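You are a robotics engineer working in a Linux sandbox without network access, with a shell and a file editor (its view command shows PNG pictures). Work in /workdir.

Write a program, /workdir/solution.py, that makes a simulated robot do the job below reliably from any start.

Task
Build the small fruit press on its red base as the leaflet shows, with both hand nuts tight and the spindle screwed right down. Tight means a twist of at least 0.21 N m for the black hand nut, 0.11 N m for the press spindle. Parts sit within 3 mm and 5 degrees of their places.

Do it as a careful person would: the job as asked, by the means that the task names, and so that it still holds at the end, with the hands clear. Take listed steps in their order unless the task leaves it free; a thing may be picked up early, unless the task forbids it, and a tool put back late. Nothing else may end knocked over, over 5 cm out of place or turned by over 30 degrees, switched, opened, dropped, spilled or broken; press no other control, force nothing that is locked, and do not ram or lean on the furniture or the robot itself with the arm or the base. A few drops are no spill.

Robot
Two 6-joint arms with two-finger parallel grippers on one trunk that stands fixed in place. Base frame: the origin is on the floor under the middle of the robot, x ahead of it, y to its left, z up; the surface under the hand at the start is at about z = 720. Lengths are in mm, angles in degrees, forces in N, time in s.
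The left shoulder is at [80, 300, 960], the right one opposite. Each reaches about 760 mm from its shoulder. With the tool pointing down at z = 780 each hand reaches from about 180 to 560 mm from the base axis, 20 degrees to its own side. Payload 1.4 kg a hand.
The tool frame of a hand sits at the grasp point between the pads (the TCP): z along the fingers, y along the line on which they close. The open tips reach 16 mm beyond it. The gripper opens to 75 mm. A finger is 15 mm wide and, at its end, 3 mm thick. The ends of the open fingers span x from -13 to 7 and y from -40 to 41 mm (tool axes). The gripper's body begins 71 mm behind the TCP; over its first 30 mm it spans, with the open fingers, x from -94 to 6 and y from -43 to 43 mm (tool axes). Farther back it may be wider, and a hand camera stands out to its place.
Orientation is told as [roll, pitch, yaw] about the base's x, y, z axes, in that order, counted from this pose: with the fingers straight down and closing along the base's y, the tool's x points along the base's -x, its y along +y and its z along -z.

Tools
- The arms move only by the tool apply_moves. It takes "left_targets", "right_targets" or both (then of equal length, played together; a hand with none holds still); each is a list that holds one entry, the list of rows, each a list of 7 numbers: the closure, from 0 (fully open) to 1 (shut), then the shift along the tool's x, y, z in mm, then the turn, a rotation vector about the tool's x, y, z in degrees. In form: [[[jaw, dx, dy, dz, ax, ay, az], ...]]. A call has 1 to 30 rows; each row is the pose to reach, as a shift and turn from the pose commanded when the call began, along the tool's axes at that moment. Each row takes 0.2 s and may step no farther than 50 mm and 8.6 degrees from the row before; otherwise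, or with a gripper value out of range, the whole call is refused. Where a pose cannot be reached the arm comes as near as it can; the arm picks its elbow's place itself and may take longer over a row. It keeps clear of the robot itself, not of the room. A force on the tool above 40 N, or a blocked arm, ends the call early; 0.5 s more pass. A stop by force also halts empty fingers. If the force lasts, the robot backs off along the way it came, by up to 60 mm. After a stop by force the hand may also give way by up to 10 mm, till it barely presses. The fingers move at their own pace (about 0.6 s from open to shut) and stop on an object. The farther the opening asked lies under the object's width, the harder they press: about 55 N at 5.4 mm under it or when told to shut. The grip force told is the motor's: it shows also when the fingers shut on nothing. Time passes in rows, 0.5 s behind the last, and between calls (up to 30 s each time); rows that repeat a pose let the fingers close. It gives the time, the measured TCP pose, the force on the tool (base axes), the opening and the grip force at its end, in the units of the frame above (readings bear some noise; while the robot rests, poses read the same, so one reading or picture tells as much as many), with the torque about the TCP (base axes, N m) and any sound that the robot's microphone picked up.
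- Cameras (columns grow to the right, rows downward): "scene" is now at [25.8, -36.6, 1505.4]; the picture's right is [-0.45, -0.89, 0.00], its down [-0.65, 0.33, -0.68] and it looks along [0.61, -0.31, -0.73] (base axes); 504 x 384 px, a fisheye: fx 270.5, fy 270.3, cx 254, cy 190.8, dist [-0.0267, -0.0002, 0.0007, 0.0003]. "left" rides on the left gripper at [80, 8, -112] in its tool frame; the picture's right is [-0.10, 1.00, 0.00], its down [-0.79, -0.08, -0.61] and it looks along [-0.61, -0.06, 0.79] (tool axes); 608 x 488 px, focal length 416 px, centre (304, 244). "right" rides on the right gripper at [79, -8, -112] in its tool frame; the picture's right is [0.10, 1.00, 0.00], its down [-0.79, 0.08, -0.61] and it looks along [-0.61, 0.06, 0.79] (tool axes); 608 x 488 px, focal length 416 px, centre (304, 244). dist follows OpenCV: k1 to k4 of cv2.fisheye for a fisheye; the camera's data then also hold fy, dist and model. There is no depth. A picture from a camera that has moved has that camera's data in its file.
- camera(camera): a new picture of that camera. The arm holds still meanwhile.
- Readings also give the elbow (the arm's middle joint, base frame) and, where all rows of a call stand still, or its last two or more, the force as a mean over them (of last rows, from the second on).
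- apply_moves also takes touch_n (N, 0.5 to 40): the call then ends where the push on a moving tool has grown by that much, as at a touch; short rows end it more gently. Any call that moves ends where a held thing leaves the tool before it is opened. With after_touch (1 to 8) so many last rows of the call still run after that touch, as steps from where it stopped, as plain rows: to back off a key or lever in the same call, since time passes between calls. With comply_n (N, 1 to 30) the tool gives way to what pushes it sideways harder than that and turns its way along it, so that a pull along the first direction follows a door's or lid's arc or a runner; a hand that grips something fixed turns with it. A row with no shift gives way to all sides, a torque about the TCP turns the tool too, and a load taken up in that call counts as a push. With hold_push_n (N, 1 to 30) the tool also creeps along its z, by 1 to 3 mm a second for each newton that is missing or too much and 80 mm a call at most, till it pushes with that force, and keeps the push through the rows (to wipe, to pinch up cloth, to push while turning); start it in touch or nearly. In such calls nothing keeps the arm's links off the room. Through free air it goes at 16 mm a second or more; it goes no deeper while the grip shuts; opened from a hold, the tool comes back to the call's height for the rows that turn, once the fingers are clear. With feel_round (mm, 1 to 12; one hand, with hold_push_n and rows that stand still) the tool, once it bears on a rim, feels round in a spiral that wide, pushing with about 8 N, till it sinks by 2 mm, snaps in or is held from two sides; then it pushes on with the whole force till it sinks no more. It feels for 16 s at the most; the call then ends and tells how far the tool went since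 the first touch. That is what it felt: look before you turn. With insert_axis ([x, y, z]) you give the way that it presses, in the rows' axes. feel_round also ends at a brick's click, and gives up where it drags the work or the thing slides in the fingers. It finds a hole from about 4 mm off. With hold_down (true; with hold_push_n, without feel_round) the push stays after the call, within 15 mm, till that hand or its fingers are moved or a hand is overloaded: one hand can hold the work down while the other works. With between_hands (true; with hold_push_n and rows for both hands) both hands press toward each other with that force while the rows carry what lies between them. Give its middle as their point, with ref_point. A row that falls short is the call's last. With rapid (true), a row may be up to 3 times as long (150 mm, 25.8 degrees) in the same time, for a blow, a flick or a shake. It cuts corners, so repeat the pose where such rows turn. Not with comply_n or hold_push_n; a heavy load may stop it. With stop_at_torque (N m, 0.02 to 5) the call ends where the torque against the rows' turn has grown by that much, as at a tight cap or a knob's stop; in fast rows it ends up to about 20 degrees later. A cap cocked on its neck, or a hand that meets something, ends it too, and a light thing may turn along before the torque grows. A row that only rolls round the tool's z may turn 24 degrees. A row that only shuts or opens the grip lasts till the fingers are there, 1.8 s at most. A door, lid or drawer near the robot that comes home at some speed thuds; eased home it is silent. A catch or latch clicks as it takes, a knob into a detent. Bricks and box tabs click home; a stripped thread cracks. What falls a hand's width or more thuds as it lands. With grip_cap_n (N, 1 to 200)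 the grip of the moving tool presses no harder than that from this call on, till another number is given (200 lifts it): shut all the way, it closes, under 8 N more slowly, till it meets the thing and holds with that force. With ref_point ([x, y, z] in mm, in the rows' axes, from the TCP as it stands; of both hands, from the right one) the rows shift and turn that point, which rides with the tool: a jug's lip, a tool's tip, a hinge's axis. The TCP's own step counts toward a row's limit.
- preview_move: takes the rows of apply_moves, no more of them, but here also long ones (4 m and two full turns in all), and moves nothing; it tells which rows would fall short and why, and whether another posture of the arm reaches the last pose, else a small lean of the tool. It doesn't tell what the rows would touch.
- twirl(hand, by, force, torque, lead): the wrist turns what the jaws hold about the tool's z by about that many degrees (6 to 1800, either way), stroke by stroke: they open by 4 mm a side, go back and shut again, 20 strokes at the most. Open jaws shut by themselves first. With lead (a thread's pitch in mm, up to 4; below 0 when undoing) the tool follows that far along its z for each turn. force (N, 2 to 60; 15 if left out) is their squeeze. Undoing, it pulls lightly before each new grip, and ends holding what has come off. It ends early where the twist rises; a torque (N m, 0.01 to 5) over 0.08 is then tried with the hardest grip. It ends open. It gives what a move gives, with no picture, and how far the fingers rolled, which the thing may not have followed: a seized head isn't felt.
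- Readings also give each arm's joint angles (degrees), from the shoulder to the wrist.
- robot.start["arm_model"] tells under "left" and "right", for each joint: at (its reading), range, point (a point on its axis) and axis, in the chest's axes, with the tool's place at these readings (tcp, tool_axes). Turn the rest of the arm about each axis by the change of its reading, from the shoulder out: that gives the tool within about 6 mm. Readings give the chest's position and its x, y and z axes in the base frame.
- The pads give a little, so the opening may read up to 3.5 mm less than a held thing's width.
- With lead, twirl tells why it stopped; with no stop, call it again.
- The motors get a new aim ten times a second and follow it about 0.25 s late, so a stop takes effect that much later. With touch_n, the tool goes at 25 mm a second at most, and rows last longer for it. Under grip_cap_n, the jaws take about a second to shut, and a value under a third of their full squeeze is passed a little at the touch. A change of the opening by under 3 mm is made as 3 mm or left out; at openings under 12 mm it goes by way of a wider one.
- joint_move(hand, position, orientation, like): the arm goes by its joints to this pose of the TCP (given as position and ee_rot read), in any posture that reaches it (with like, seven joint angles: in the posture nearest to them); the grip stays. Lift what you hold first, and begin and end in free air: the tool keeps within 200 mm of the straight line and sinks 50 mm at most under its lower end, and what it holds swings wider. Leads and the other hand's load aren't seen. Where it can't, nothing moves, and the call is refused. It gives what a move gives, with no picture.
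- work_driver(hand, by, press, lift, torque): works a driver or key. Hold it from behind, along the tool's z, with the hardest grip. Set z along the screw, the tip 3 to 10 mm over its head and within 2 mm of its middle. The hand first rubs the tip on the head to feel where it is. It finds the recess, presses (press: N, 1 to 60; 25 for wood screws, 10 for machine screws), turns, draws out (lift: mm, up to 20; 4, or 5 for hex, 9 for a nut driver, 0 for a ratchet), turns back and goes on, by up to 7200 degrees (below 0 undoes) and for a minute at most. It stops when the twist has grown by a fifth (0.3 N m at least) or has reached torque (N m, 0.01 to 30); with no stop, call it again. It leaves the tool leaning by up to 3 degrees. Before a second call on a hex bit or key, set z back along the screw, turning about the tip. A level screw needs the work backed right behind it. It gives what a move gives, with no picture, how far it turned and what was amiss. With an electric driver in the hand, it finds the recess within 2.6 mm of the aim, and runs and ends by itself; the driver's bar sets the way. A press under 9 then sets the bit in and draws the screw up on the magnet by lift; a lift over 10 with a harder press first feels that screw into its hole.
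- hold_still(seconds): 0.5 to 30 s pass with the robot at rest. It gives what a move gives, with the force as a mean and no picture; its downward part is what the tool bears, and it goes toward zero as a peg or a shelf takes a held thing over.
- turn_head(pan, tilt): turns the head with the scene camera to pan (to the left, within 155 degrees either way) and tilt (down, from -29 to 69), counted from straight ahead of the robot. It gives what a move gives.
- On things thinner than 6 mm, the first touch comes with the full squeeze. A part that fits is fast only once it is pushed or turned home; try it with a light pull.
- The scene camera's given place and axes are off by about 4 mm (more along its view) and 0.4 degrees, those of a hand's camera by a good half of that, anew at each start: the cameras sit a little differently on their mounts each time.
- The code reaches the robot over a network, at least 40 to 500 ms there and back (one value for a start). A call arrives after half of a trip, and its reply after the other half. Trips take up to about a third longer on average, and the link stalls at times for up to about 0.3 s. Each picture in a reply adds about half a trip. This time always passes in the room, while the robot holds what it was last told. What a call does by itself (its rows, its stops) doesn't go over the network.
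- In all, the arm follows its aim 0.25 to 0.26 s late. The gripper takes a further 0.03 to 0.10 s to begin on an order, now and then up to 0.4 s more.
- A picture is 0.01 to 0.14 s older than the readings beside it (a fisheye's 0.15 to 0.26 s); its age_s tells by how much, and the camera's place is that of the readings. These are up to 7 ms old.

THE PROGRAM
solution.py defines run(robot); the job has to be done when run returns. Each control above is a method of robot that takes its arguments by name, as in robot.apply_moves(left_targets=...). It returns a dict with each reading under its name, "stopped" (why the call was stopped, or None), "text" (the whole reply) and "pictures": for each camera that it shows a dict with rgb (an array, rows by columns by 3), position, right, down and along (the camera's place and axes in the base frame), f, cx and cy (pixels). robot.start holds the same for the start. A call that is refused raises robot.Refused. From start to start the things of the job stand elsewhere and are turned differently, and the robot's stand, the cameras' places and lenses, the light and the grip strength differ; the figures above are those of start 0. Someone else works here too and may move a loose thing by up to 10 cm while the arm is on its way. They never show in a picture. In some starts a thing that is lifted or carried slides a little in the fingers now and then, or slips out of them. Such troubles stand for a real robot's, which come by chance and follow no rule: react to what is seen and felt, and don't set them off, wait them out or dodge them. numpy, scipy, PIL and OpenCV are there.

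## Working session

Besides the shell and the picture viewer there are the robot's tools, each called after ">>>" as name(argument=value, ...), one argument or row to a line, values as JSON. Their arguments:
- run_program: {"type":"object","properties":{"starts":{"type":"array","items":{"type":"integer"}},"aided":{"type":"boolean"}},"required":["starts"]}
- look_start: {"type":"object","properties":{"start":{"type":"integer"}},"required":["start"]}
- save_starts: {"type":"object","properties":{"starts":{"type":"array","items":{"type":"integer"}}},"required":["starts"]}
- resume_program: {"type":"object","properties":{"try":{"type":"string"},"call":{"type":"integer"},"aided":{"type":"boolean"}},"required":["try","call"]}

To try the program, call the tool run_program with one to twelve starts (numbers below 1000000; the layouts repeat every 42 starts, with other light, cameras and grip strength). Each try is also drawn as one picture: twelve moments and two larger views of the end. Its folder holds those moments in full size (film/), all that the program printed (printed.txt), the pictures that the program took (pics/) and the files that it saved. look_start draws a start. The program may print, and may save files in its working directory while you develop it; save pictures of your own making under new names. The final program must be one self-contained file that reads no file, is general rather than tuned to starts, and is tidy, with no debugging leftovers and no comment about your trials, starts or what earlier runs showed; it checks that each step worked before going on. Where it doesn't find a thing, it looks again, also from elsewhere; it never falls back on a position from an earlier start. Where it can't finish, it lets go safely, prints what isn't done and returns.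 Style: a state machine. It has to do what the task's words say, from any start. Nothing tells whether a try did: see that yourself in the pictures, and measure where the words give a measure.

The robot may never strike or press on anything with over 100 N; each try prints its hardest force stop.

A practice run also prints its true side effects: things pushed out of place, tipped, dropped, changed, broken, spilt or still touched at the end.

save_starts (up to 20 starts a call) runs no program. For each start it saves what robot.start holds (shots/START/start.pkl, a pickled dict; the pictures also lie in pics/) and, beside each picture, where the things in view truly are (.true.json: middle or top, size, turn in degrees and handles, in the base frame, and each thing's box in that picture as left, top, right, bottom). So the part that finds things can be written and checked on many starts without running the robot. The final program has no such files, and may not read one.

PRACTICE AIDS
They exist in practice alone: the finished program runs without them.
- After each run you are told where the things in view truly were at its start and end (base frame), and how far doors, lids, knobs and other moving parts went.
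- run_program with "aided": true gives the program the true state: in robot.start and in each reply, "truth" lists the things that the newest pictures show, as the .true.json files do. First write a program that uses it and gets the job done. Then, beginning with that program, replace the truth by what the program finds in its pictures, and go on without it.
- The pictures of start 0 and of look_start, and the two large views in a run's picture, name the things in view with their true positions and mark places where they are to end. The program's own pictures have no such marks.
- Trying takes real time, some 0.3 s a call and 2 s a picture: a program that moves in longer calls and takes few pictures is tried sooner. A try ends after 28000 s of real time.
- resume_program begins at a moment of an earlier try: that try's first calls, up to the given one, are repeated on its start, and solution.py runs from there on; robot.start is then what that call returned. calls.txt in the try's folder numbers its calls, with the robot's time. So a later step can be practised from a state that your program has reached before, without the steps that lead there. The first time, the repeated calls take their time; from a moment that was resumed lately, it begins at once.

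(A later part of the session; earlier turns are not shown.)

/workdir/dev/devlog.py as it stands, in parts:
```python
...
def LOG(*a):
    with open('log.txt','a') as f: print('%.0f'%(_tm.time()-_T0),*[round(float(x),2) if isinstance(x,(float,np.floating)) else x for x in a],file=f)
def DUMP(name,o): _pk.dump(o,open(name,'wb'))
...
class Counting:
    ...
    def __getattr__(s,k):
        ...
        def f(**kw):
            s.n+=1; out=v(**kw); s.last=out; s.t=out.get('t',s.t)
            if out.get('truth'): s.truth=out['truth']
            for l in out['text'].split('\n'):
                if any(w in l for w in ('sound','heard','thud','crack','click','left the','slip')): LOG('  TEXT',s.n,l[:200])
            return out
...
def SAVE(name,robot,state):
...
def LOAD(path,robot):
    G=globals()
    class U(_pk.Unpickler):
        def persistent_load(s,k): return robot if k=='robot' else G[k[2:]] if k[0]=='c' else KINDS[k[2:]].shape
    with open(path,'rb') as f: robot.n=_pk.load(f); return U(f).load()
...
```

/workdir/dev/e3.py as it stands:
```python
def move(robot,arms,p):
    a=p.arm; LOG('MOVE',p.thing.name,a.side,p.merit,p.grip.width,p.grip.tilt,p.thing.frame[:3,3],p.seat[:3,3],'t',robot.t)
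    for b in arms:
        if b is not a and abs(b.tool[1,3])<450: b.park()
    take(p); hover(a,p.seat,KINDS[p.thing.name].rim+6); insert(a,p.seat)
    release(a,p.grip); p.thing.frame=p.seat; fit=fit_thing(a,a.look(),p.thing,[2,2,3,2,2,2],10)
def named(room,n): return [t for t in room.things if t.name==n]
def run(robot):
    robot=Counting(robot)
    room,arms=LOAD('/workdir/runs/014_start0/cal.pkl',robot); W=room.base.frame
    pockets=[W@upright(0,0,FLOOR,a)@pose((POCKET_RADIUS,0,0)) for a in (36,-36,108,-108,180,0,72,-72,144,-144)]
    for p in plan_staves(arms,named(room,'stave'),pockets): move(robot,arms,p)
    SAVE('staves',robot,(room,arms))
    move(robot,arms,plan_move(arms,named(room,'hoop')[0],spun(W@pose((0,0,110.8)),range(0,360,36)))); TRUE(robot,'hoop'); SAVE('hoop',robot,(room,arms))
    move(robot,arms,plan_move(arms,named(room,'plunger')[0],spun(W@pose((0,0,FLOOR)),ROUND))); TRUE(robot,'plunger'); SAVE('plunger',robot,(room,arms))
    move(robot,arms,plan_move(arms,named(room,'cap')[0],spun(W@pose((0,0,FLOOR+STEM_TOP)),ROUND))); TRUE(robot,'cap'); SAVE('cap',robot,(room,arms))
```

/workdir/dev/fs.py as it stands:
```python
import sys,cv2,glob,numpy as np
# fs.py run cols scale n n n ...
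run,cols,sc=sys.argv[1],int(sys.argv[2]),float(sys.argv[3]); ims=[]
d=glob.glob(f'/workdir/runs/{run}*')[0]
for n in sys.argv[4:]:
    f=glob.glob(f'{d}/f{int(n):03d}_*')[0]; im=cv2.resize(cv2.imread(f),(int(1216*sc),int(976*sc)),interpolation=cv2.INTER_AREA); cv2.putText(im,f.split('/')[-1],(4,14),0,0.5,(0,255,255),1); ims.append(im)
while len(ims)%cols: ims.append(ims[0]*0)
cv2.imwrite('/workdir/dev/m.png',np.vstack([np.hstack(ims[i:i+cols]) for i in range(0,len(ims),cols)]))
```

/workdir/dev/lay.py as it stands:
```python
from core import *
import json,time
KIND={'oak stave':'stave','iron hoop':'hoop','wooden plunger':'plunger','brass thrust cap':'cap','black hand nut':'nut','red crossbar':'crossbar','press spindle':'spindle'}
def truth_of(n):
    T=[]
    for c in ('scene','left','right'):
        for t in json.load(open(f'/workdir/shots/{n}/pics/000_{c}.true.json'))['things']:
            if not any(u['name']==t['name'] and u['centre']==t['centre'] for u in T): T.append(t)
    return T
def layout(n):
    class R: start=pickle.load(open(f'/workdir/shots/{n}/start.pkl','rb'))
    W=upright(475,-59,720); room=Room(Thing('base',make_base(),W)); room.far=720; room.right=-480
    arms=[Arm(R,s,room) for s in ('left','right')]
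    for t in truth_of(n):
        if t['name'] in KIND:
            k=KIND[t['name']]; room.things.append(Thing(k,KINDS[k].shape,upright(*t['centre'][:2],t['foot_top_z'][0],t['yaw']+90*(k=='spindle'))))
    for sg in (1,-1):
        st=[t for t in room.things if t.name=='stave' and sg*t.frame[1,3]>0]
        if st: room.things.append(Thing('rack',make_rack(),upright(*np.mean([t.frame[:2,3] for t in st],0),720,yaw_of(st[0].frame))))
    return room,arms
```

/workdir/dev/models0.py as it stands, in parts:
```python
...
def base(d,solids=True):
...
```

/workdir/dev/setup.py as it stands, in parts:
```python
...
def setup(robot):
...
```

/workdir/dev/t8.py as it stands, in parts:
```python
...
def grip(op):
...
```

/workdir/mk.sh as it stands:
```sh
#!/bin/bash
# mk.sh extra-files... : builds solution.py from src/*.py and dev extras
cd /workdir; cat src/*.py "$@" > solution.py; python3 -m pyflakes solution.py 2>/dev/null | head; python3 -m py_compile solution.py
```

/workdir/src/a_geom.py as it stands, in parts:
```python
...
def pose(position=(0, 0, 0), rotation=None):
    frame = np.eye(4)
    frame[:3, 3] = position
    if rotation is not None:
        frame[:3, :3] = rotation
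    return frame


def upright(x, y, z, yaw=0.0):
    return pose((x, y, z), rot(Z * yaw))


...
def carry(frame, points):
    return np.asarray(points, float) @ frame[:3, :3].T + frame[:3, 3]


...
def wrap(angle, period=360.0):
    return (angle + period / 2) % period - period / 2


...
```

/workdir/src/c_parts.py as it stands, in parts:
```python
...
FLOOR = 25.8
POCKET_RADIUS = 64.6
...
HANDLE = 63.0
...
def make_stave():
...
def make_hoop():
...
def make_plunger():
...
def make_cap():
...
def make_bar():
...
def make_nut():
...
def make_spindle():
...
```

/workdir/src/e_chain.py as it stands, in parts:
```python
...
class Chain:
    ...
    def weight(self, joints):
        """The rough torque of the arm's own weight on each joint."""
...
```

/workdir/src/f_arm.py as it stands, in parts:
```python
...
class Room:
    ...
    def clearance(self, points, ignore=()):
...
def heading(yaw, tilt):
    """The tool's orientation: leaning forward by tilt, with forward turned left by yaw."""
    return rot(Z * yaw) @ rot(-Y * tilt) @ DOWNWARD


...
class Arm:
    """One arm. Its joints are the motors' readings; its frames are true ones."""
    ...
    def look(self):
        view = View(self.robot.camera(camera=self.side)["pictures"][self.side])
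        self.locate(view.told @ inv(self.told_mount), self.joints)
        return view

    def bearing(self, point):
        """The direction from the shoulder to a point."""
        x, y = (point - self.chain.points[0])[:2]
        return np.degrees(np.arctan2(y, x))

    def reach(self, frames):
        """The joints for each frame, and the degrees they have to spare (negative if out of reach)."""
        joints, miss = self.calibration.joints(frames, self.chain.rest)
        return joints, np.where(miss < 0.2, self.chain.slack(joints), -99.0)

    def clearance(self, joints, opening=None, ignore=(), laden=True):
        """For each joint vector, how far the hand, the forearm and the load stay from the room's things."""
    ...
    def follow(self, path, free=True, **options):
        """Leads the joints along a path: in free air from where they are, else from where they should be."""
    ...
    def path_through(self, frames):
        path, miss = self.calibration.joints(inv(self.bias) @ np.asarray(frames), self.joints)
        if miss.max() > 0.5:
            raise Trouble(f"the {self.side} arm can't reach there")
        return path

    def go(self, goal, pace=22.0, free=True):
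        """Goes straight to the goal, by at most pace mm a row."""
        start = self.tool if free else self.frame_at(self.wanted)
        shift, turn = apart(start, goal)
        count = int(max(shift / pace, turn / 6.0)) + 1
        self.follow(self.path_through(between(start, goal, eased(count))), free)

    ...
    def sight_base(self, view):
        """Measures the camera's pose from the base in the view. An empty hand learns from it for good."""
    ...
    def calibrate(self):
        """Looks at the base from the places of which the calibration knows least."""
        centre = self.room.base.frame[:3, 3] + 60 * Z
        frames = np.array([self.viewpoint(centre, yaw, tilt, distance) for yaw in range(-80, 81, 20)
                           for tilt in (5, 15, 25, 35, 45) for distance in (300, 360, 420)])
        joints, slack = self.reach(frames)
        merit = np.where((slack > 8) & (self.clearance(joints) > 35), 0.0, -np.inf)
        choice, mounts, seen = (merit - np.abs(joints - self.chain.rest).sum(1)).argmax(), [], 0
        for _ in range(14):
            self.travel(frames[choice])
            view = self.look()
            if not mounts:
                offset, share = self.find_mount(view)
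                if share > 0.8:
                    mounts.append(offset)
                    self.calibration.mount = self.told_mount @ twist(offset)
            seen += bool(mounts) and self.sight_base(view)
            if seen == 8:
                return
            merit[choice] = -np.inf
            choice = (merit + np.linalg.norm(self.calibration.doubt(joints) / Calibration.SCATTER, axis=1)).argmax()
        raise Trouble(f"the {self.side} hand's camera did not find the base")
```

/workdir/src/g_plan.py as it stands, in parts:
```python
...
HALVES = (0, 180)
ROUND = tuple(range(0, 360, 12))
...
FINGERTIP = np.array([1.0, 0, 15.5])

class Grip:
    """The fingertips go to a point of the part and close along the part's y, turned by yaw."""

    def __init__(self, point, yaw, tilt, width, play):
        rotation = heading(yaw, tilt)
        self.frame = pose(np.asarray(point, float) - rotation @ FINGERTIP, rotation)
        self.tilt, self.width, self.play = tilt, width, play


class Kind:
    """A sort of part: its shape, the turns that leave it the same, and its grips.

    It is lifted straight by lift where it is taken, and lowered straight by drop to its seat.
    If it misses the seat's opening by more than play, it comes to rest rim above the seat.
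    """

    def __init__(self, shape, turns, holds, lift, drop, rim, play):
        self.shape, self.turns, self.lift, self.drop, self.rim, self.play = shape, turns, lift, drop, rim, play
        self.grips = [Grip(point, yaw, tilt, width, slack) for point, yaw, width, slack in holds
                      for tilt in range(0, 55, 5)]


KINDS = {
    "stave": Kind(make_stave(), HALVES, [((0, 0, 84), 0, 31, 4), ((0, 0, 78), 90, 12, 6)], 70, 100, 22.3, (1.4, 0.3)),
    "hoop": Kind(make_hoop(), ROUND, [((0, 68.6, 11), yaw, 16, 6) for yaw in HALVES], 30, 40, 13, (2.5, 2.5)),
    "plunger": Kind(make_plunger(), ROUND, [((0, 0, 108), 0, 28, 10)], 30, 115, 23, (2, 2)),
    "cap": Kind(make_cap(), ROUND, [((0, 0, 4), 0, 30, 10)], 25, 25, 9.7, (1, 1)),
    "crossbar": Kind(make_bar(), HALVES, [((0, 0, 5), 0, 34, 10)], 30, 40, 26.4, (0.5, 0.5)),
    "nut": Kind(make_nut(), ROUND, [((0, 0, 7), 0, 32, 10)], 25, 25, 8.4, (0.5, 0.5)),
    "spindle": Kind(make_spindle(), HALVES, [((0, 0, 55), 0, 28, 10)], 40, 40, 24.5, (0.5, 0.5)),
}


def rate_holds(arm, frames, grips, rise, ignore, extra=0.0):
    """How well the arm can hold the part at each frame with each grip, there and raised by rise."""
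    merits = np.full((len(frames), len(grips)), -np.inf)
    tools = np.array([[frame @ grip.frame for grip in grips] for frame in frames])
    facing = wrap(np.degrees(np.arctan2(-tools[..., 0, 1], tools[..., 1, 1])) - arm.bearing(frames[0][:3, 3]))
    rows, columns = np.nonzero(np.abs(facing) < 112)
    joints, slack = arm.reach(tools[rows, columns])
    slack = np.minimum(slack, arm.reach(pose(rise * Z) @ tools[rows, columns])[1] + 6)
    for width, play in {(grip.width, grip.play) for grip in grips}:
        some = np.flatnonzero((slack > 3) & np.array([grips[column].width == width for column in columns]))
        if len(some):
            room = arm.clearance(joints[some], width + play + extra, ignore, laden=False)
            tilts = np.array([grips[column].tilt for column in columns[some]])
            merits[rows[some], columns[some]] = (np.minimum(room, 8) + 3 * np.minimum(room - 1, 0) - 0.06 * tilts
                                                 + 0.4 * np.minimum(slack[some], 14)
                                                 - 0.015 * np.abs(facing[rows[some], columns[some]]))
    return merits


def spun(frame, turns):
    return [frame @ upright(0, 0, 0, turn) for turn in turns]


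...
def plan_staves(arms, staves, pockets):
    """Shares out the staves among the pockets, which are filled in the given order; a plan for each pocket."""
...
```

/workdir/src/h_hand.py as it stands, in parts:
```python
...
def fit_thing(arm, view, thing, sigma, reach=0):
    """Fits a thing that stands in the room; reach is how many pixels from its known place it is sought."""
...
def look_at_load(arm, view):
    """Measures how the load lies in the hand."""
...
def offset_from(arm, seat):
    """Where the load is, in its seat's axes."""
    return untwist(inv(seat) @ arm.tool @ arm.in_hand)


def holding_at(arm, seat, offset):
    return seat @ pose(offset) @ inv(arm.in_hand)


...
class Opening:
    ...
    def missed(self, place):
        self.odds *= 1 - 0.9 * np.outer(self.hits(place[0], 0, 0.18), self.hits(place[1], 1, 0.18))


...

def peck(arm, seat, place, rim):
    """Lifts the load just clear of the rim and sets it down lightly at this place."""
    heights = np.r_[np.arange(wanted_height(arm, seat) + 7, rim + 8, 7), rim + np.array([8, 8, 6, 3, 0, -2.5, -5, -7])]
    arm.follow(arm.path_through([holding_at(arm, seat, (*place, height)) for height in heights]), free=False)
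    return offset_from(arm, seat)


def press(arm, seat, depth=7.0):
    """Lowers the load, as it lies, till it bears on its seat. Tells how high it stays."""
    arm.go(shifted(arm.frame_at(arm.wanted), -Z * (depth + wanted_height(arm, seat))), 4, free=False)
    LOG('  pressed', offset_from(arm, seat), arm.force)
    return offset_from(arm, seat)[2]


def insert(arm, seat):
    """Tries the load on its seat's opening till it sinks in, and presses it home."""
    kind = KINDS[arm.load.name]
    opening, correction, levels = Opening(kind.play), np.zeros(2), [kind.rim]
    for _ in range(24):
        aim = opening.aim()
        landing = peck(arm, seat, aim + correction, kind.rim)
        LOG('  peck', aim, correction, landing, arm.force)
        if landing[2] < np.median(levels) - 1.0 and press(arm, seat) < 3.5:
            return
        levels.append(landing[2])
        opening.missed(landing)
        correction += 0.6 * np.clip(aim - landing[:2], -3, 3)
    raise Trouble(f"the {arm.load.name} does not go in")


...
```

>>> resume_program(
  try="014_start0",
  call=40,
  aided=true,
)

```text
start 0: the program crashed; ended at 249 s after 65 calls; force stops 0; side effects: berry stave5 is still touched; picture: runs/016_start0/film.png
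truly, at the start (base frame, mm): brass thrust cap middle [391.0, 213.0, 733.0], turned -81.0 degrees; oak stave middle [388.0, 108.0, 778.0], turned 3.0 degrees; oak stave middle [431.0, 110.0, 778.0], turned 3.0 degrees; iron hoop middle [404.0, -368.0, 730.0], turned -100.0 degrees; oak stave middle [474.0, 112.0, 778.0], turned 3.0 degrees; oak stave middle [517.0, 114.0, 778.0], turned 3.0 degrees; wooden plunger middle [575.0, -355.0, 789.0], turned -92.0 degrees; oak stave middle [383.0, -233.0, 778.0], turned 1.0 degrees; oak stave middle [426.0, -232.0, 778.0], turned 1.0 degrees; oak stave middle [560.0, 116.0, 778.0], turned 3.0 degrees; oak stave middle [469.0, -231.0, 778.0], turned 1.0 degrees; oak stave middle [512.0, -230.0, 778.0], turned 1.0 degrees; oak stave middle [340.0, -234.0, 778.0], turned 1.0 degrees; red crossbar middle [316.0, -37.0, 729.0], turned -95.0 degrees; black hand nut middle [452.0, 211.0, 736.0], turned -81.0 degrees; black hand nut middle [505.0, 244.0, 736.0], turned -81.0 degrees
truly, at the end (base frame, mm): brass thrust cap middle [391.0, 213.0, 733.0], turned -81.0 degrees; oak stave middle [388.0, 108.0, 778.0], turned 3.0 degrees; oak stave middle [431.0, 110.0, 778.0], turned 3.0 degrees; iron hoop middle [404.0, -368.0, 730.0], turned -100.0 degrees; oak stave middle [474.0, 112.0, 778.0], turned 3.0 degrees; oak stave middle [517.0, 114.0, 778.0], turned 3.0 degrees; wooden plunger middle [575.0, -355.0, 789.0], turned -92.0 degrees; oak stave middle [527.0, -21.0, 796.0], turned 36.0 degrees; oak stave middle [425.0, -232.0, 778.0], turned 1.0 degrees; oak stave middle [525.0, -91.0, 820.0], turned -36.0 degrees; oak stave middle [468.0, -231.0, 778.0], turned 1.0 degrees; oak stave middle [511.0, -230.0, 778.0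], turned 1.0 degrees; oak stave middle [339.0, -234.0, 778.0], turned 1.0 degrees; red crossbar middle [316.0, -37.0, 729.0], turned -95.0 degrees; stave rack middle [425.0, -232.0, 733.0], turned -89.0 degrees; stave rack middle [474.0, 112.0, 733.0], turned -87.0 degrees
Traceback (most recent call last):
  File "solution.py", line 1336, in run
    for p in plan_staves(arms,named(room,'stave'),pockets): move(robot,arms,p)
                                                            ~~~~^^^^^^^^^^^^^^
  File "solution.py", line 1329, in move
    take(p); hover(a,p.seat,KINDS[p.thing.name].rim+6); insert(a,p.seat)
                                                        ~~~~~~^^^^^^^^^^
  File "solution.py", line 1270, in insert
    raise Trouble(f"the {arm.load.name} does not go in")
<run_path>.Trouble: the stave does not go in
```

```bash
cd /workdir; grep -E "MOVE|pressed|STOP|route|TEXT|CHECK|TRUTH" runs/016*/log.txt | cut -c1-130; awk '/MOVE/{printf "%d ",n;n=0} /peck/{n++} END{print n}' runs/016*/log.txt
```

```text
5 MOVE stave right 23.96 31 25 [ 383. -233.  728.] [526.26 -21.03 745.8 ] t 0
65   pressed [-0.2   1.11  0.56  0.01 -0.02 -0.22] [1.5 1.5 3.6]
70 MOVE stave left 21.99 31 40 [560. 116. 728.] [526.26 -96.97 745.8 ] t 144.6
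112   pressed [ 2.38  0.14 19.24  0.05 -0.96 -0.14] [-2.   0.7  7.9]
120   pressed [ 7.1   0.78 19.45  0.13 -1.85 -0.08] [ 0.3 -0.2  7.8]
0 6 24
```

```bash
cd /workdir; grep -v "^      ->" runs/016*/log.txt | awk '$1>=70' | cut -c1-130; python3 dev/fs.py 016 2 0.55 8 9
```

```text
70   fit stave [-0.54 -0.41  0.53 -0.27  0.65 -0.52] [57] [0.93]
70 MOVE stave left 21.99 31 40 [560. 116. 728.] [526.26 -96.97 745.8 ] t 144.6
79   fit stave [-1.4   1.25 -0.32  0.05  0.02 -0.75] [36] [0.97]
82   fit stave [ 0.   -0.79 -0.32  0.06  0.05  0.2 ] [32] [0.94]
84   grasp err [ 1.29 -0.67  0.45 -0.03  0.04  0.15]
85   opening 30.0
89   lifted [548.59 114.98 901.12] 30.0 [ 0.7 -0.5 -1. ]
96   load stave [ 1.   -0.07  0.44 -0.57  0.82  0.37] [52] [1.] sd [0.63 0.24 0.73 0.89 0.91 1.  ] op 30.0
96   base left [-0.05  0.86  3.09 -0.21  0.13  0.07] [42] [0.74]
96   hover 54.3 [ 4.31 -0.73 54.59  0.67  0.44 -0.16]
104   load stave [-0.13 -0.04  0.09 -0.02  0.29  0.04] [52] [1.] sd [0.62 0.24 0.73 0.9  0.9  0.99] op 30.0
104   base left [-1.24 -0.53  0.18  0.03  0.03  0.08] [51] [0.84]
104   hover 34.3 [-0.28 -0.7  34.2  -0.01  0.35  0.33]
108   peck [0. 0.] [0. 0.] [ 1.57  0.06 21.07  0.08 -0.46 -0.19] [ 5.7 -4.2  1.5]
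112   pressed [ 2.38  0.14 19.24  0.05 -0.96 -0.14] [-2.   0.7  7.9]
117   peck [-0.2  0. ] [-0.94 -0.04] [ 1.63  0.39 20.29  0.09 -0.55 -0.19] [-0.3  0.4  1.6]
120   pressed [ 7.1   0.78 19.45  0.13 -1.85 -0.08] [ 0.3 -0.2  7.8]
126   peck [-0.2 -0.2] [-2.04 -0.27] [ 1.78  0.58 21.66  0.13 -0.95 -0.  ] [ 3.3 -2.2  3.3]
129   peck [-0.2 -0.2] [-3.23 -0.74] [ 2.32  0.11 22.99 -0.   -1.17  0.05] [ 7.2 -5.4  3. ]
134   peck [-0.2 -0.2] [-4.74 -0.92] [-0.79  0.17 22.69  0.04 -0.86  0.04] [ 5.1 -4.8  2. ]
138   peck [-0.2 -0.6] [-4.39 -1.14] [ 0.26 -0.07 22.21  0.15 -1.16  0.2 ] [ 2.3 -0.8  2.1]
142   peck [ 0.  -0.8] [-4.67 -1.46] [-0.51 -0.57 21.86  0.12 -0.86  0.2 ] [-4.3  3.   1.2]
146   peck [-0.4  0.8] [-4.36 -1.6 ] [-1.16 -0.98 22.17  0.04 -0.86 -0.16] [-0.1 -0.4  1.3]
150   peck [-0.4  0.8] [-3.9  -0.53] [-0.32  0.26 22.08  0.04 -0.86 -0.06] [ 1.7 -0.5  2.2]
154   peck [-0.2  1. ] [-3.95 -0.2 ] [-1.24  0.7  22.08  0.11 -0.76  0.02] [-0.5  0.2  1.6]
158   peck [0.  1.2] [-3.33 -0.02] [ 0.56  1.4  22.18  0.12 -0.86  0.  ] [ 0.5 -0.6  1.2]
161   peck [ 0.4 -1. ] [-3.66 -0.14] [ 1.4   0.75 22.31  0.15 -1.16  0.2 ] [ 2.4 -2.1  1.8]
165   peck [ 0.4 -1. ] [-4.26 -1.19] [ 1.55  0.43 21.8   0.07 -1.16  0.2 ] [ 2.3 -0.8  3.4]
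169   peck [ 0.4 -1. ] [-4.95 -2.05] [ 0.07 -1.52 22.36 -0.02 -0.97  0.17] [ 0.4 -0.3  1.6]
173   peck [ 0.4 -0.8] [-4.75 -1.73] [-0.3  -1.59 22.35 -0.03 -0.87  0.15] [ 0.2 -1.5  1.6]
178   peck [ 0.6 -0.8] [-4.33 -1.26] [-0.05 -1.32 22.13  0.04 -0.77  0.18] [-0.3  0.4  2.1]
182   peck [ 0.4 -0.6] [-3.94 -0.94] [-0.14 -1.19 22.03  0.04 -0.77  0.24] [-1.   0.4  0.5]
186   peck [-0.6  1.2] [-3.62 -0.59] [ 0.14  0.71 22.    0.05 -0.96 -0.17] [ 1.1 -0.4  2.7]
191   peck [ 0.6 -0.6] [-4.06 -0.3 ] [-0.01  0.5  22.16 -0.04 -0.77  0.27] [1.1 0.5 1.6]
195   peck [ 0.6 -0.6] [-3.69 -0.96] [ 1.7   0.57 22.19 -0.01 -1.07  0.27] [-0.7  1.7  2.5]
199   peck [ 0.6 -0.6] [-4.35 -1.66] [ 0.08 -0.52 21.94  0.04 -0.77  0.34] [1.3 0.4 2.3]
203   peck [-0.4  1.6] [-4.04 -1.7 ] [-0.13  0.28 22.31  0.06 -1.06 -0.27] [ 1.  -1.3  2.8]
208   peck [-0.4  1.8] [-4.2  -0.91] [-1.47  1.88 22.1   0.11 -0.76 -0.1 ] [0.6 0.  2.2]
211   peck [-0.2  1.6] [-3.56 -0.95] [ 0.21  1.38 21.81  0.05 -0.96 -0.23] [-5.6  3.5  0.9]
```

View /workdir/dev/m.png

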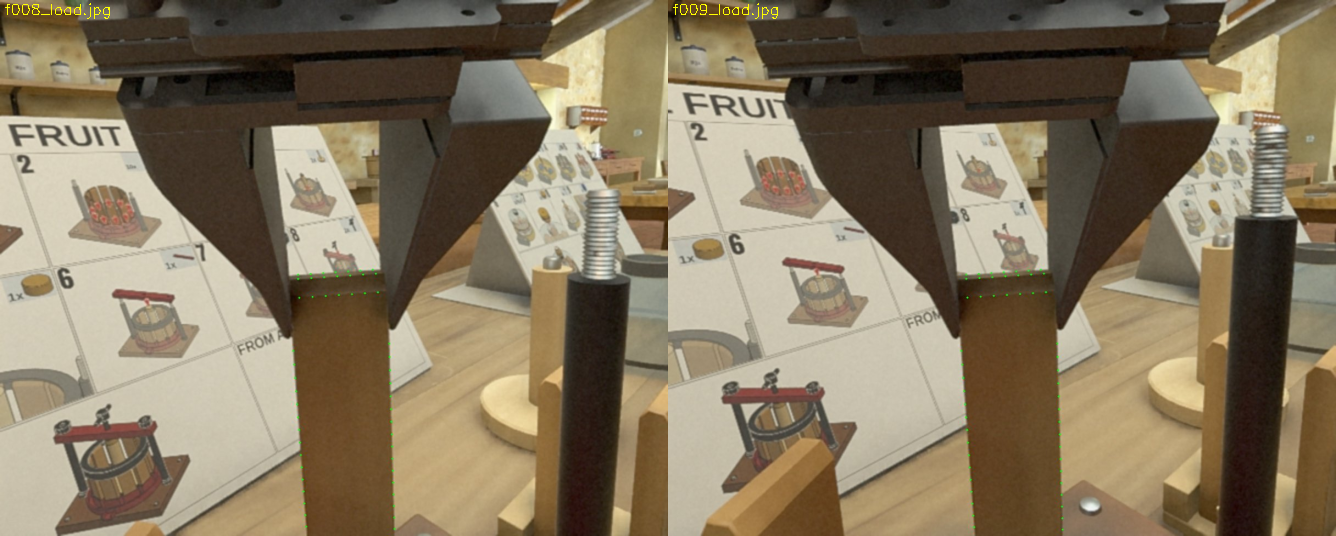

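```bash
cd /workdir; python3 - <<'E'
p='/workdir/src/g_plan.py'; s=open(p).read()
a=s.index('class Grip:'); b=s.index('def spun(')
s=s[:a]+'''class Grip:
    """The fingertips go depth beyond a point of the part and close along the part's y, turned by yaw.

    They let go by opening spare more than the width. Steep tilts and long levers are worth avoiding.
    """

    def __init__(self, point, depth, yaw, width, spare, tilt):
        rotation = heading(yaw, tilt)
        self.frame = pose(np.asarray(point, float) - rotation @ (FINGERTIP - depth * Z), rotation)
        self.tilt, self.width, self.spare = tilt, width, spare
        self.cost = 0.06 * tilt + 0.04 * point[2] + 0.25 * max(tilt + point[2] / 2 - 68, 0)


class Kind:
    """A sort of part: its shape, the turns that leave it the same, and its grips.

    It is lifted straight by lift where it is taken, and lowered straight by drop to its seat.
    If it misses the seat's opening by more than play, it comes to rest rim above the seat.
    """

    def __init__(self, shape, turns, holds, lift, drop, rim, play):
        self.shape, self.turns, self.lift, self.drop, self.rim, self.play = shape, turns, lift, drop, rim, play
        self.grips = [Grip(*hold, tilt) for hold in holds for tilt in range(0, 55, 5)]


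STAVE_HOLDS = [((0, 0, 92), 8, 0, 31, 4), ((0, 0, 72), 9, 0, 31, 4), ((0, 0, 86), 9, 90, 12, 6), ((0, 0, 72), 9, 90, 12, 6)]
KINDS = {
    "stave": Kind(make_stave(), HALVES, STAVE_HOLDS, 70, 100, 22.3, (1.4, 0.3)),
    "hoop": Kind(make_hoop(), ROUND, [((0, 68.6, 11), 0, yaw, 16, 6) for yaw in HALVES], 30, 40, 13, (2.5, 2.5)),
    "plunger": Kind(make_plunger(), ROUND, [((0, 0, 116), 8, 0, 28, 10)], 30, 115, 23, (2, 2)),
    "cap": Kind(make_cap(), ROUND, [((0, 0, 7), 3, 0, 30, 10)], 25, 25, 9.7, (1, 1)),
    "crossbar": Kind(make_bar(), HALVES, [((0, 0, 9), 4, 0, 34, 10)], 30, 40, 26.4, (0.5, 0.5)),
    "nut": Kind(make_nut(), ROUND, [((0, 0, 13), 6, 0, 32, 10)], 25, 25, 8.4, (0.5, 0.5)),
    "spindle": Kind(make_spindle(), HALVES, [((0, 0, HANDLE), 8, 0, 28, 10)], 40, 40, 24.5, (0.5, 0.5)),
}


def rate_holds(arm, frames, grips, rise, ignore, extra=0.0):
    """How well the arm can hold the part at each frame with each grip, there and raised by rise."""
    merits = np.full((len(frames), len(grips)), -np.inf)
    tools = np.array([[frame @ grip.frame for grip in grips] for frame in frames])
    facing = wrap(np.degrees(np.arctan2(-tools[..., 0, 1], tools[..., 1, 1])) - arm.bearing(frames[0][:3, 3]))
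    rows, columns = np.nonzero(np.abs(facing) < 112)
    joints, slack = arm.reach(tools[rows, columns])
    slack = np.minimum(slack, arm.reach(pose(rise * Z) @ tools[rows, columns])[1] + 6)
    openings, costs = np.array([(grip.width + grip.spare + extra, grip.cost) for grip in grips])[columns].T
    for opening in set(openings[slack > 3]):
        some = (slack > 3) & (openings == opening)
        room = arm.clearance(joints[some], opening, ignore, laden=False)
        merits[rows[some], columns[some]] = (0.7 * np.minimum(room, 8) + 3 * np.minimum(room - 1, 0) - costs[some]
                                             + 0.3 * np.minimum(slack[some], 18)
                                             - 0.015 * np.abs(facing[rows[some], columns[some]]))
    return merits


'''+s[b:]
open(p,'w').write(s)
p='/workdir/src/h_hand.py'; s=open(p).read()
s=s.replace("grip.play","grip.spare")
s=s.replace('''        if landing[2] < np.median(levels) - 1.0 and press(arm, seat) < 3.5:
            return
        levels.append(landing[2])
        opening.missed(landing)
        correction += 0.6 * np.clip(aim - landing[:2], -3, 3)
''','''        caught = landing[2] < np.median(levels) - 1.0
        if caught and press(arm, seat) < 3.5:
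            return
        levels.append(landing[2])
        opening.missed(landing)
        correction += 0.6 * np.clip(aim - landing[:2], -3, 3)
        if caught or len(levels) % 6 == 0:
            arm.go(holding_at(arm, seat, (kind.rim + 8) * Z), 7, free=False)
            look_at_load(arm, arm.look())
''')
open(p,'w').write(s)
p='/workdir/src/f_arm.py'; s=open(p).read()
s=s.replace("for distance in (300, 360, 420)])","for distance in (230, 270, 320, 380, 430)])")
s=s.replace("if seen == 8:","if seen == 10:").replace("for _ in range(14):","for _ in range(16):")
s=s.replace("choice, mounts, seen = (merit - np.abs(joints - self.chain.rest).sum(1)).argmax(), [], 0","choice, mounts, seen = (merit - np.abs(joints - self.chain.rest).sum(1) + 3 * self.clearance(joints)).argmax(), [], 0")
open(p,'w').write(s)
E
cat > dev/u8.py <<'E'
from lay import *
for n in range(0,40,4):
    room,arms=layout(n); W=room.base.frame; st=[t for t in room.things if t.name=='stave']
    if len(st)<10: print(n,'only',len(st)); continue
    for order in ((36,-36,108,-108,180,0,72,-72,144,-144),(0,72,-72,144,-144,36,-36,108,-108,180),(0,108,-108,180,36,-36,72,-72,144,-144)):
        pockets=[W@upright(0,0,FLOOR,a)@pose((POCKET_RADIUS,0,0)) for a in order]
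        t=time.time(); P=plan_staves(arms,st,pockets)
        print(n,'%.0f'%sum(p.merit for p in P),' '.join('%d%s%s%d/%.0f:%.0f'%(a,p.arm.side[0],'W' if p.grip.width>20 else 'T',p.grip.tilt,carry(p.grip.frame,FINGERTIP)[2],p.merit) for a,p in zip(order,P)))
E
cd dev; python3 u8.py
```

```text
0 90 36rW25/64:13 -36rW30/64:11 108rW40/65:5 -108rW5/63:15 180rW5/63:15 0rW25/85:3 72rW25/85:4 -72rT10/77:8 144lW20/64:8 -144lT25/78:9
0 84 0rW25/64:13 72rW40/65:6 -72rW0/63:12 144lW15/63:14 -144rW5/63:15 36rW25/85:4 -36rW25/85:2 108lT35/79:3 -108rW10/84:8 180lT25/78:8
0 80 0rW30/64:12 108rW40/65:5 -108rW5/63:15 180rW5/63:15 36rW25/85:4 -36rW25/85:2 72rW25/85:4 -72rT10/77:8 144lW20/64:8 -144lT25/78:9
4 84 36rW25/64:13 -36rW25/64:12 108lT35/79:4 -108rW0/63:13 180lW25/64:12 0rW25/85:4 72rW25/85:3 -72rT10/77:7 144lW15/84:8 -144lT25/64:8
4 79 0rW25/64:12 72rW40/65:5 -72rW0/63:11 144lW25/64:13 -144rW15/63:14 36rW25/85:4 -36rW25/85:2 108lT35/79:3 -108rW10/84:8 180lT25/64:8
4 74 0rW25/64:12 108lT35/79:4 -108rW0/63:13 180lW25/64:12 36rW25/85:4 -36rW25/85:2 72rW25/85:4 -72rT10/77:7 144lW15/84:8 -144lT25/64:8
8 89 36rW25/64:12 -36rW30/64:11 108rW40/65:5 -108rW5/63:15 180rW5/63:15 0rW25/85:4 72rW25/85:4 -72rT10/77:8 144lW20/64:8 -144lT25/78:9
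8 85 0rW25/64:12 72rW40/65:6 -72rW0/63:12 144lW20/64:13 -144rW5/63:15 36rW25/85:4 -36rW25/85:2 108rT35/79:4 -108rW10/84:8 180lT25/78:8
8 79 0rW30/64:11 108rW40/65:5 -108rW5/63:14 180rW5/63:15 36rW25/85:4 -36rW25/85:2 72rW25/85:4 -72rT10/77:8 144lW20/64:8 -144lT25/78:9
12 88 36rW25/64:13 -36rW25/64:12 108rW40/65:5 -108rW5/63:15 180lW20/64:13 0rW25/85:4 72rW25/85:3 -72rT10/77:8 144lW15/84:8 -144lT30/64:8
12 83 0rW25/64:13 72rW40/65:6 -72rW0/63:12 144lW15/63:14 -144rW5/63:15 36rW25/85:3 -36rW25/85:2 108lT35/79:3 -108rW10/84:8 180lW20/64:7
12 78 0rW25/64:13 108rW40/65:5 -108rW5/63:15 180lW20/64:13 36rW25/85:3 -36rW25/85:2 72rW25/85:3 -72rT10/77:8 144lW15/84:8 -144lT30/64:8
16 88 36rW25/64:13 -36rW25/64:12 108rW40/65:5 -108rW5/63:15 180lW20/64:13 0rW25/85:4 72rW25/85:3 -72rT10/77:8 144lW15/84:8 -144lT30/64:8
16 83 0rW25/64:12 72rW40/65:6 -72rW0/63:12 144lW15/63:14 -144rW5/63:15 36rW25/85:4 -36rW25/85:2 108lT35/79:3 -108rW10/84:8 180lW20/64:7
16 78 0rW25/64:13 108rW40/65:5 -108rW5/63:15 180lW20/64:13 36rW25/85:4 -36rW25/85:2 72rW25/85:3 -72rT10/77:8 144lW15/84:8 -144lT30/64:8
20 89 36rW25/64:12 -36rW25/64:12 108rW40/65:5 -108rW5/63:15 180lW20/64:13 0rW25/85:4 72rW25/85:4 -72rT10/77:8 144lW15/84:8 -144lT25/78:9
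20 84 0rW25/64:12 72rW40/65:6 -72rW0/63:12 144lW15/63:14 -144rW5/63:15 36rW25/85:4 -36rW25/85:2 108lT35/79:3 -108rW10/84:8 180lT20/78:8
20 79 0rW25/64:12 108rW40/65:5 -108rW5/63:15 180lW20/64:13 36rW25/85:4 -36rW25/85:2 72rW25/85:4 -72rT10/77:8 144lW15/84:8 -144lT25/78:9
24 88 36rW25/64:13 -36rW25/64:12 108rW40/65:5 -108rW5/63:15 180lW20/64:13 0rW25/85:4 72rW25/85:3 -72rT10/77:8 144lW15/84:8 -144lT30/64:8
24 84 0rW25/64:13 72rW40/65:6 -72rW0/63:12 144lW20/64:13 -144rW5/63:15 36rW25/85:3 -36rW25/85:2 108lT35/79:3 -108rW10/84:8 180lT25/78:8
24 78 0rW25/64:13 108rW40/65:5 -108rW5/63:15 180lW20/64:13 36rW25/85:4 -36rW25/85:2 72rW25/85:3 -72rT10/77:8 144lW15/84:8 -144lT30/64:8
28 90 36rW30/64:12 -36rW25/64:12 108rW40/65:5 -108rW5/63:15 180rW5/63:15 0rW25/85:4 72rW25/85:3 -72rT10/77:8 144lW20/64:8 -144lT25/78:9
28 84 0rW30/64:12 72rW40/65:6 -72rW0/63:12 144lW20/64:13 -144rW5/63:15 36rW25/85:4 -36rW25/85:2 108rT35/79:4 -108rW10/84:8 180lT25/78:8
28 80 0rW30/64:12 108rW40/65:5 -108rW5/63:15 180rW5/63:15 36rW25/85:4 -36rW25/85:2 72rW25/85:3 -72rT10/77:8 144lW20/64:8 -144lT25/78:9
32 90 36rW30/64:12 -36rW25/64:12 108rW40/65:5 -108rW5/63:15 180rW5/63:15 0rW25/85:4 72rW25/85:4 -72rT10/77:8 144lW20/64:8 -144lT25/78:9
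32 84 0rW30/64:12 72rW40/65:6 -72rW0/63:11 144lW20/64:13 -144rW5/63:15 36rW25/85:4 -36rW25/85:2 108rT35/79:4 -108rW10/84:8 180lT20/78:8
32 80 0rW30/64:12 108rW40/65:5 -108rW5/63:14 180rW5/63:15 36rW25/85:3 -36rW25/85:2 72rW25/85:4 -72rT10/77:8 144lW20/64:8 -144lT25/78:9
36 85 36rW25/64:13 -36rW25/64:12 108lT35/79:4 -108rW5/63:14 180lW20/64:13 0rT35/65:1 72rW25/85:4 -72rT10/77:8 144lW30/64:7 -144lT25/78:8
36 80 0rW25/64:13 72rW40/65:6 -72rW0/63:12 144lW20/64:14 -144lT25/64:12 36rW25/85:4 -36rW25/85:2 108lT35/79:3 -108rW10/84:8 180lW30/64:7
36 76 0rW25/64:13 108rT35/79:5 -108rW5/63:14 180lW20/64:13 36rW25/85:4 -36lW40/65:-0 72rW25/85:4 -72rT10/77:8 144lW30/64:7 -144lT25/78:8
```

```bash
cd /workdir; python3 - <<'E'
s=open('/workdir/dev/e3.py').read()
s=s.replace("room,arms=LOAD('/workdir/runs/014_start0/cal.pkl',robot); W=room.base.frame","room,arms=setup(robot); W=room.base.frame; SAVE('cal',robot,(room,arms))")
s=s.replace("fit=fit_thing(a,a.look(),p.thing,[2,2,3,2,2,2],10)","v=a.look(); a.sight_base(v); fit=fit_thing(a,v,p.thing,[2,2,3,2,2,2],10)")
open('/workdir/dev/e3.py','w').write(s)
E
./mk.sh dev/devlog.py dev/setup.py dev/e3.py
cat > dev/sum.sh <<'E'
#!/bin/bash
for f in /workdir/runs/$1*/log.txt; do echo $f; grep -E "MOVE|pressed|STOP|route|TEXT|CHECK|TRUTH" $f | cut -c1-130; awk '/MOVE/{printf "%d ",n;n=0} /peck/{n++} END{print n}' $f; done
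E
chmod +x dev/sum.sh
```

```text
(no output)
```

>>> run_program(
  starts=[0],
  aided=true,
)

```text
start 0: the program crashed; ended at 457 s after 221 calls; force stops 0; side effects: berry stave8 is still touched; picture: runs/017_start0/film.png
truly, at the start (base frame, mm): brass thrust cap middle [391.0, 213.0, 733.0], turned -81.0 degrees; oak stave middle [388.0, 108.0, 778.0], turned 3.0 degrees; oak stave middle [431.0, 110.0, 778.0], turned 3.0 degrees; iron hoop middle [404.0, -368.0, 730.0], turned -100.0 degrees; oak stave middle [474.0, 112.0, 778.0], turned 3.0 degrees; oak stave middle [517.0, 114.0, 778.0], turned 3.0 degrees; wooden plunger middle [575.0, -355.0, 789.0], turned -92.0 degrees; oak stave middle [383.0, -233.0, 778.0], turned 1.0 degrees; oak stave middle [426.0, -232.0, 778.0], turned 1.0 degrees; oak stave middle [560.0, 116.0, 778.0], turned 3.0 degrees; oak stave middle [469.0, -231.0, 778.0], turned 1.0 degrees; oak stave middle [512.0, -230.0, 778.0], turned 1.0 degrees; oak stave middle [340.0, -234.0, 778.0], turned 1.0 degrees; red crossbar middle [316.0, -37.0, 729.0], turned -95.0 degrees; black hand nut middle [452.0, 211.0, 736.0], turned -81.0 degrees; black hand nut middle [505.0, 244.0, 736.0], turned -81.0 degrees
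truly, at the end (base frame, mm): brass thrust cap middle [391.0, 213.0, 733.0], turned -81.0 degrees; oak stave middle [539.0, -58.0, 796.0], turned 0.0 degrees; oak stave middle [527.0, -21.0, 796.0], turned 36.0 degrees; oak stave middle [473.0, 112.0, 778.0], turned 3.0 degrees; oak stave middle [516.0, 114.0, 778.0], turned 3.0 degrees; wooden plunger middle [575.0, -355.0, 789.0], turned -92.0 degrees; oak stave middle [527.0, -96.0, 796.0], turned -36.0 degrees; oak stave middle [498.0, 0.0, 818.0], turned 71.0 degrees; oak stave middle [411.0, -59.0, 796.0], turned 0.0 degrees; oak stave middle [456.0, 3.0, 796.0], turned -72.0 degrees; oak stave middle [455.0, -119.0, 796.0], turned 72.0 degrees; oak stave middle [340.0, -234.0, 778.0], turned 1.0 degrees; red crossbar middle [316.0, -37.0, 729.0], turned -95.0 degrees; black hand nut middle [452.0, 211.0, 736.0], turned -81.0 degrees; black hand nut middle [505.0, 244.0, 736.0], turned -81.0 degrees; press spindle middle [577.0, 243.0, 763.0], turned -81.0 degrees
Traceback (most recent call last):
  File "solution.py", line 1361, in run
    for p in plan_staves(arms,named(room,'stave'),pockets): move(robot,arms,p)
                                                            ~~~~^^^^^^^^^^^^^^
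  File "solution.py", line 1354, in move
    take(p); hover(a,p.seat,KINDS[p.thing.name].rim+6); insert(a,p.seat)
                                                        ~~~~~~^^^^^^^^^^
  File "solution.py", line 1277, in insert
    raise Trouble(f"the {arm.load.name} does not go in")
<run_path>.Trouble: the stave does not go in
```

```bash
cd /workdir; dev/sum.sh 017
```

```text
/workdir/runs/017_start0/log.txt
117 CHECKPOINT cal call 48 t 108.3
119 MOVE stave right 12.2 31 25 [431. 110. 728.] [526.26 -21.03 745.8 ] t 108.3
174   pressed [ 0.    1.06  0.5  -0.1  -0.37 -0.01] [ 0.6 -1.3  3.6]
179 MOVE stave right 12.76 31 20 [ 383. -233.  728.] [526.26 -96.97 745.8 ] t 152.5
225   pressed [-0.3  -0.35 -0.66 -0.31  0.15 -0.06] [2.4 1.7 4.9]
231 MOVE stave right 12.16 31 0 [ 469. -231.  728.] [454.04   2.44 745.8 ] t 189.6
273   pressed [ 0.38 -1.49 -1.12 -0.18 -0.13  0.05] [1.5 0.1 4.7]
279 MOVE stave right 14.81 31 5 [ 512. -230.  728.] [ 454.04 -120.44  745.8 ] t 223.9
322   pressed [-0.01 -0.03  0.77 -0.05  0.05 -0.16] [2.5 0.1 5.4]
327 MOVE stave left 12.8 31 20 [560. 116. 728.] [409.4 -59.  745.8] t 260.2
385   pressed [ 0.51  0.09  0.15  0.   -0.15  0.06] [ 0.  -1.1  4.8]
391 MOVE stave right 4.21 31 25 [388. 108. 728.] [538.6 -59.  745.8] t 307.5
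440   pressed [ 0.04 -0.49 -0.47 -0.03 -0.03  0.06] [-4.2 -2.6  2.2]
446 MOVE stave right 4.63 31 25 [ 426. -232.  728.] [493.96   2.44 745.8 ] t 351.8
0 3 1 1 1 3 1 24
```

```bash
cd /workdir; awk '/MOVE/{n++} n>=7' runs/017_start0/log.txt | cut -c1-130
```

```text
446 MOVE stave right 4.63 31 25 [ 426. -232.  728.] [493.96   2.44 745.8 ] t 351.8
451   fit stave [-0.85 -3.93 -0.12 -0.22 -0.09 -0.04] [62] [0.97]
      -> f031
454   fit stave [-0.49  0.14  0.06 -0.12  0.1  -0.13] [61] [0.98]
      -> f032
456   grasp err [ 0.12 -0.55  0.45  0.16  0.03  0.04]
458   opening 30.0
461   lifted [ 422.27 -235.99  876.57] 30.0 [-0.3 -0.7 -2.4]
475   load stave [ 0.43  0.1  -1.27 -0.53 -0.04 -0.11] [63] [0.95] sd [0.48 0.18 0.68 0.42 0.3  0.75] op 30.0
      -> f033
476   base right [ 0.09  0.75  0.1  -0.18 -0.03 -0.04] [5] [0.13]
476   hover 124.3 [ -2.15   4.04 117.     1.05   0.77   0.6 ]
489   load stave [-0.38 -0.    0.57 -0.06  0.2   0.02] [65] [0.98] sd [0.48 0.18 0.7  0.42 0.3  0.74] op 30.0
      -> f034
489   base right [-0.15 -0.3  -0.02  0.05 -0.06 -0.03] [26] [0.87]
489   hover 34.3 [-3.32  2.08 26.83  0.88  1.16  0.  ]
492   peck [0. 0.] [0. 0.] [ 0.33  0.89 21.36  0.33 -0.37  0.04] [6.3 3.8 5.5]
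496   peck [ 0.  -0.2] [-0.2  -0.53] [ 0.13 -0.42 21.49  0.23 -0.28 -0.1 ] [3.2 2.2 7.2]
500   peck [0.  0.2] [-0.28 -0.4 ] [ 0.1  -0.46 21.55  0.06 -0.48 -0.12] [0.9 0.7 5.5]
504   peck [0.  0.2] [-0.34 -0.01] [-2.83  0.34 23.23  0.22  0.12 -0.29] [1.2 0.3 7.7]
508   peck [0.  0.2] [ 1.36 -0.09] [ 1.03 -3.26 21.17 -0.23 -0.38 -0.62] [3.  0.1 7.4]
512   load stave [ 0.08  0.01 -0.17  0.37  0.06 -0.05] [63] [0.95] sd [0.48 0.18 0.69 0.42 0.3  0.75] op 30.0
      -> f035
516   peck [0.  0.2] [0.75 1.71] [-0.28 -2.19 21.33 -0.04 -0.12 -0.37] [3.8 1.4 8. ]
521   peck [0.  0.2] [0.91 3.14] [ 0.26 -1.35 21.32 -0.31 -0.62 -0.53] [ 3.  -0.2  5.7]
525   peck [0.  0.2] [0.76 4.08] [-1.97  1.5  23.11  0.09  0.17 -0.58] [5.9 2.2 8.5]
529   peck [0.  0.2] [1.94 3.29] [ 1.54 -1.12 23.25 -0.34 -0.42 -0.58] [-0.2 -1.4  5.1]
534   peck [0.  0.2] [1.01 4.09] [-0.06  2.76 22.47  0.28 -0.33 -0.42] [ 2.6 -0.7  6. ]
538   peck [0.  0.2] [1.05 2.55] [ 0.28  2.68 21.47  0.41 -0.31  0.16] [ 0.3 -1.8  5.1]
542   load stave [ 0.2  -0.01 -0.37  0.21 -0.05  0.1 ] [63] [0.95] sd [0.47 0.17 0.68 0.42 0.3  0.75] op 30.0
      -> f036
546   peck [0.  0.2] [0.88 1.06] [ 2.26 -3.22 21.45 -0.26 -0.67 -0.41] [3.2 0.2 6.2]
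550   peck [0.  0.2] [-0.48  2.86] [-0.54 -1.14 21.52 -0.17 -0.47 -0.35] [ 1.6 -0.4  5.9]
554   peck [0.  0.2] [-0.15  3.67] [-1.11  2.66 21.93  0.25 -0.37 -0.32] [ 1.6 -1.6  5.9]
558   peck [0.  0.2] [0.51 2.2 ] [ 0.21  1.43 21.42  0.2  -0.36  0.14] [2.5 1.  7.5]
563   peck [0.  0.2] [0.38 1.46] [ 0.14 -0.12 21.64  0.   -0.27 -0.15] [1.2 0.  5.2]
567   peck [0.  0.4] [0.3  1.65] [-2.08  0.33 23.13 -0.1  -0.07 -0.41] [-5.5 -3.9  4.7]
571   load stave [-0.08 -0.02  0.06  0.04  0.04  0.11] [61] [0.92] sd [0.49 0.18 0.71 0.42 0.31 0.76] op 30.0
      -> f037
574   peck [0.2 0.4] [1.55 1.69] [-0.34 -1.74 21.22 -0.08 -0.33 -0.62] [-2.9 -2.6  4. ]
579   peck [0.2 0.4] [1.87 2.97] [ 0.69 -2.08 21.89 -0.26 -0.43 -0.61] [ 2.  -2.   4.5]
583   peck [0.2 0.4] [1.58 4.46] [ 1.47 -3.02 21.62 -0.53 -0.73 -0.86] [ 2.8 -0.4  5. ]
587   peck [0.2 0.4] [0.81 6.26] [-1.22  3.56 21.73  0.18 -0.23 -0.28] [-0.7 -2.7  5.4]
591   peck [0.2 0.4] [1.66 4.46] [ 0.24  3.4  21.39  0.46 -0.32 -0.04] [-5.  -5.2  4.6]
597   peck [0.2 0.4] [1.64 2.66] [ 0.58  0.11 21.24  0.1  -0.12 -0.22] [5.4 1.3 8. ]
600   load stave [ 0.16 -0.05 -0.24 -0.07 -0.16 -0.12] [63] [0.95] sd [0.48 0.17 0.69 0.43 0.3  0.78] op 30.0
      -> f038
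604   peck [0.  0.6] [1.41 2.83] [-0.27 -1.52 21.39 -0.08 -0.39 -0.58] [ 0.6 -2.7  5.9]
```

```bash
cd /workdir; python3 dev/fs.py 017 2 0.5 34 38
```

```text
(no output)
```

View /workdir/dev/m.png

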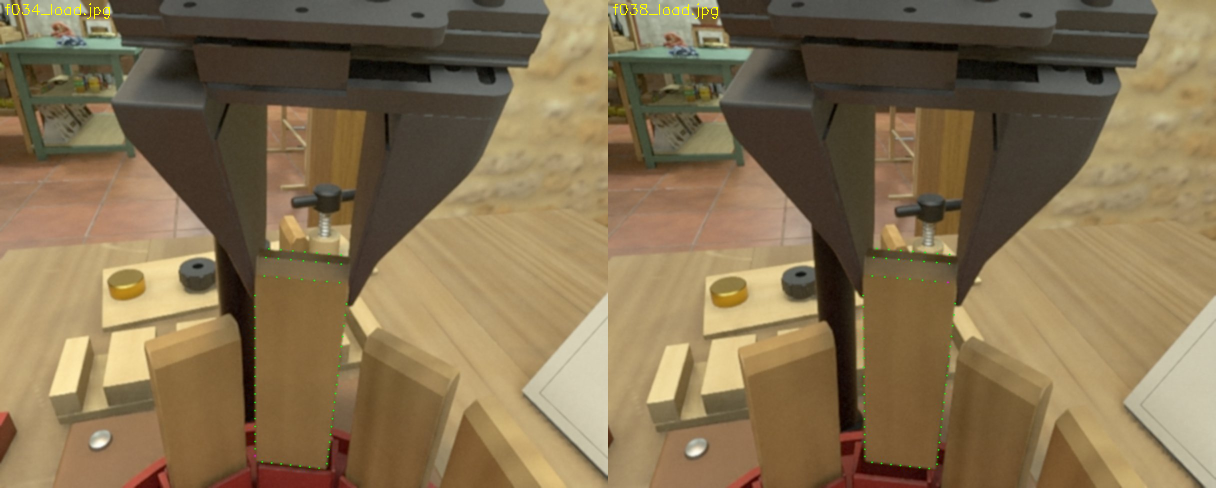

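```bash
cd /workdir; python3 - <<'E'
p='/workdir/src/h_hand.py'; s=open(p).read()
a=s.index('def peck('); b=s.index('def press(')
s=s[:a]+'''def peck(arm, seat, place, rim):
    """Lifts the load just clear of the rim and sets it down lightly at this place."""
    for _ in range(3):
        arm.go(holding_at(arm, seat, (*place, rim + 7)), 7)
        if abs(offset_from(arm, seat)[2] - rim - 7) < 3:
            break
    arm.follow(arm.path_through([holding_at(arm, seat, (*place, rim + rise)) for rise in (5, 2.5, 0, -2.5, -5, -7)]), False)
    return offset_from(arm, seat)


'''+s[b:]
open(p,'w').write(s)
p='/workdir/src/g_plan.py'; s=open(p).read()
s=s.replace("0.7 * np.minimum(room, 8) + 3 * np.minimum(room - 1, 0)","0.7 * np.minimum(room, 8) + 3 * np.minimum(room - 2, 0)")
open(p,'w').write(s)
E
cat >> dev/devlog.py <<'E'
FR=[]
_follow=Arm.follow
def _f(self,path,free=True,**o):
    j0=self.joints.copy(); c0=self.command.copy(); st=self.friction.state.copy()
    _follow(self,path,free,**o)
    FR.append(dict(side=self.side,free=free,j0=j0,c0=c0,path=np.array(path),cmd=self.command.copy(),j=self.joints.copy(),slop=self.slop,state=st,load=self.load.name if self.load else None,F=self.force,M=self.moment,w=self.chain.weight(self.joints)[0]))
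    if len(FR)%10==0: DUMP('fr.pkl',FR)
Arm.follow=_f
E
python3 - <<'E'
p='/workdir/dev/devlog.py'; s=open(p).read()
s=s.replace("""if any(w in l for w in ('sound','heard','thud','crack','click','left the','slip')): LOG""","""if l.strip() and not l.startswith(('left_','right_','chest','head','t:','left joints allow','right joints allow')) and k!='camera' and 'truth' not in l[:8]: LOG""")
open(p,'w').write(s)
s=open('/workdir/dev/e3.py').read()
s=s.replace("room,arms=setup(robot); W=room.base.frame; SAVE('cal',robot,(room,arms))","room,arms=LOAD('/workdir/runs/017_start0/cal.pkl',robot); W=room.base.frame")
open('/workdir/dev/e3.py','w').write(s)
E
./mk.sh dev/devlog.py dev/e3.py
```

```text
(no output)
```

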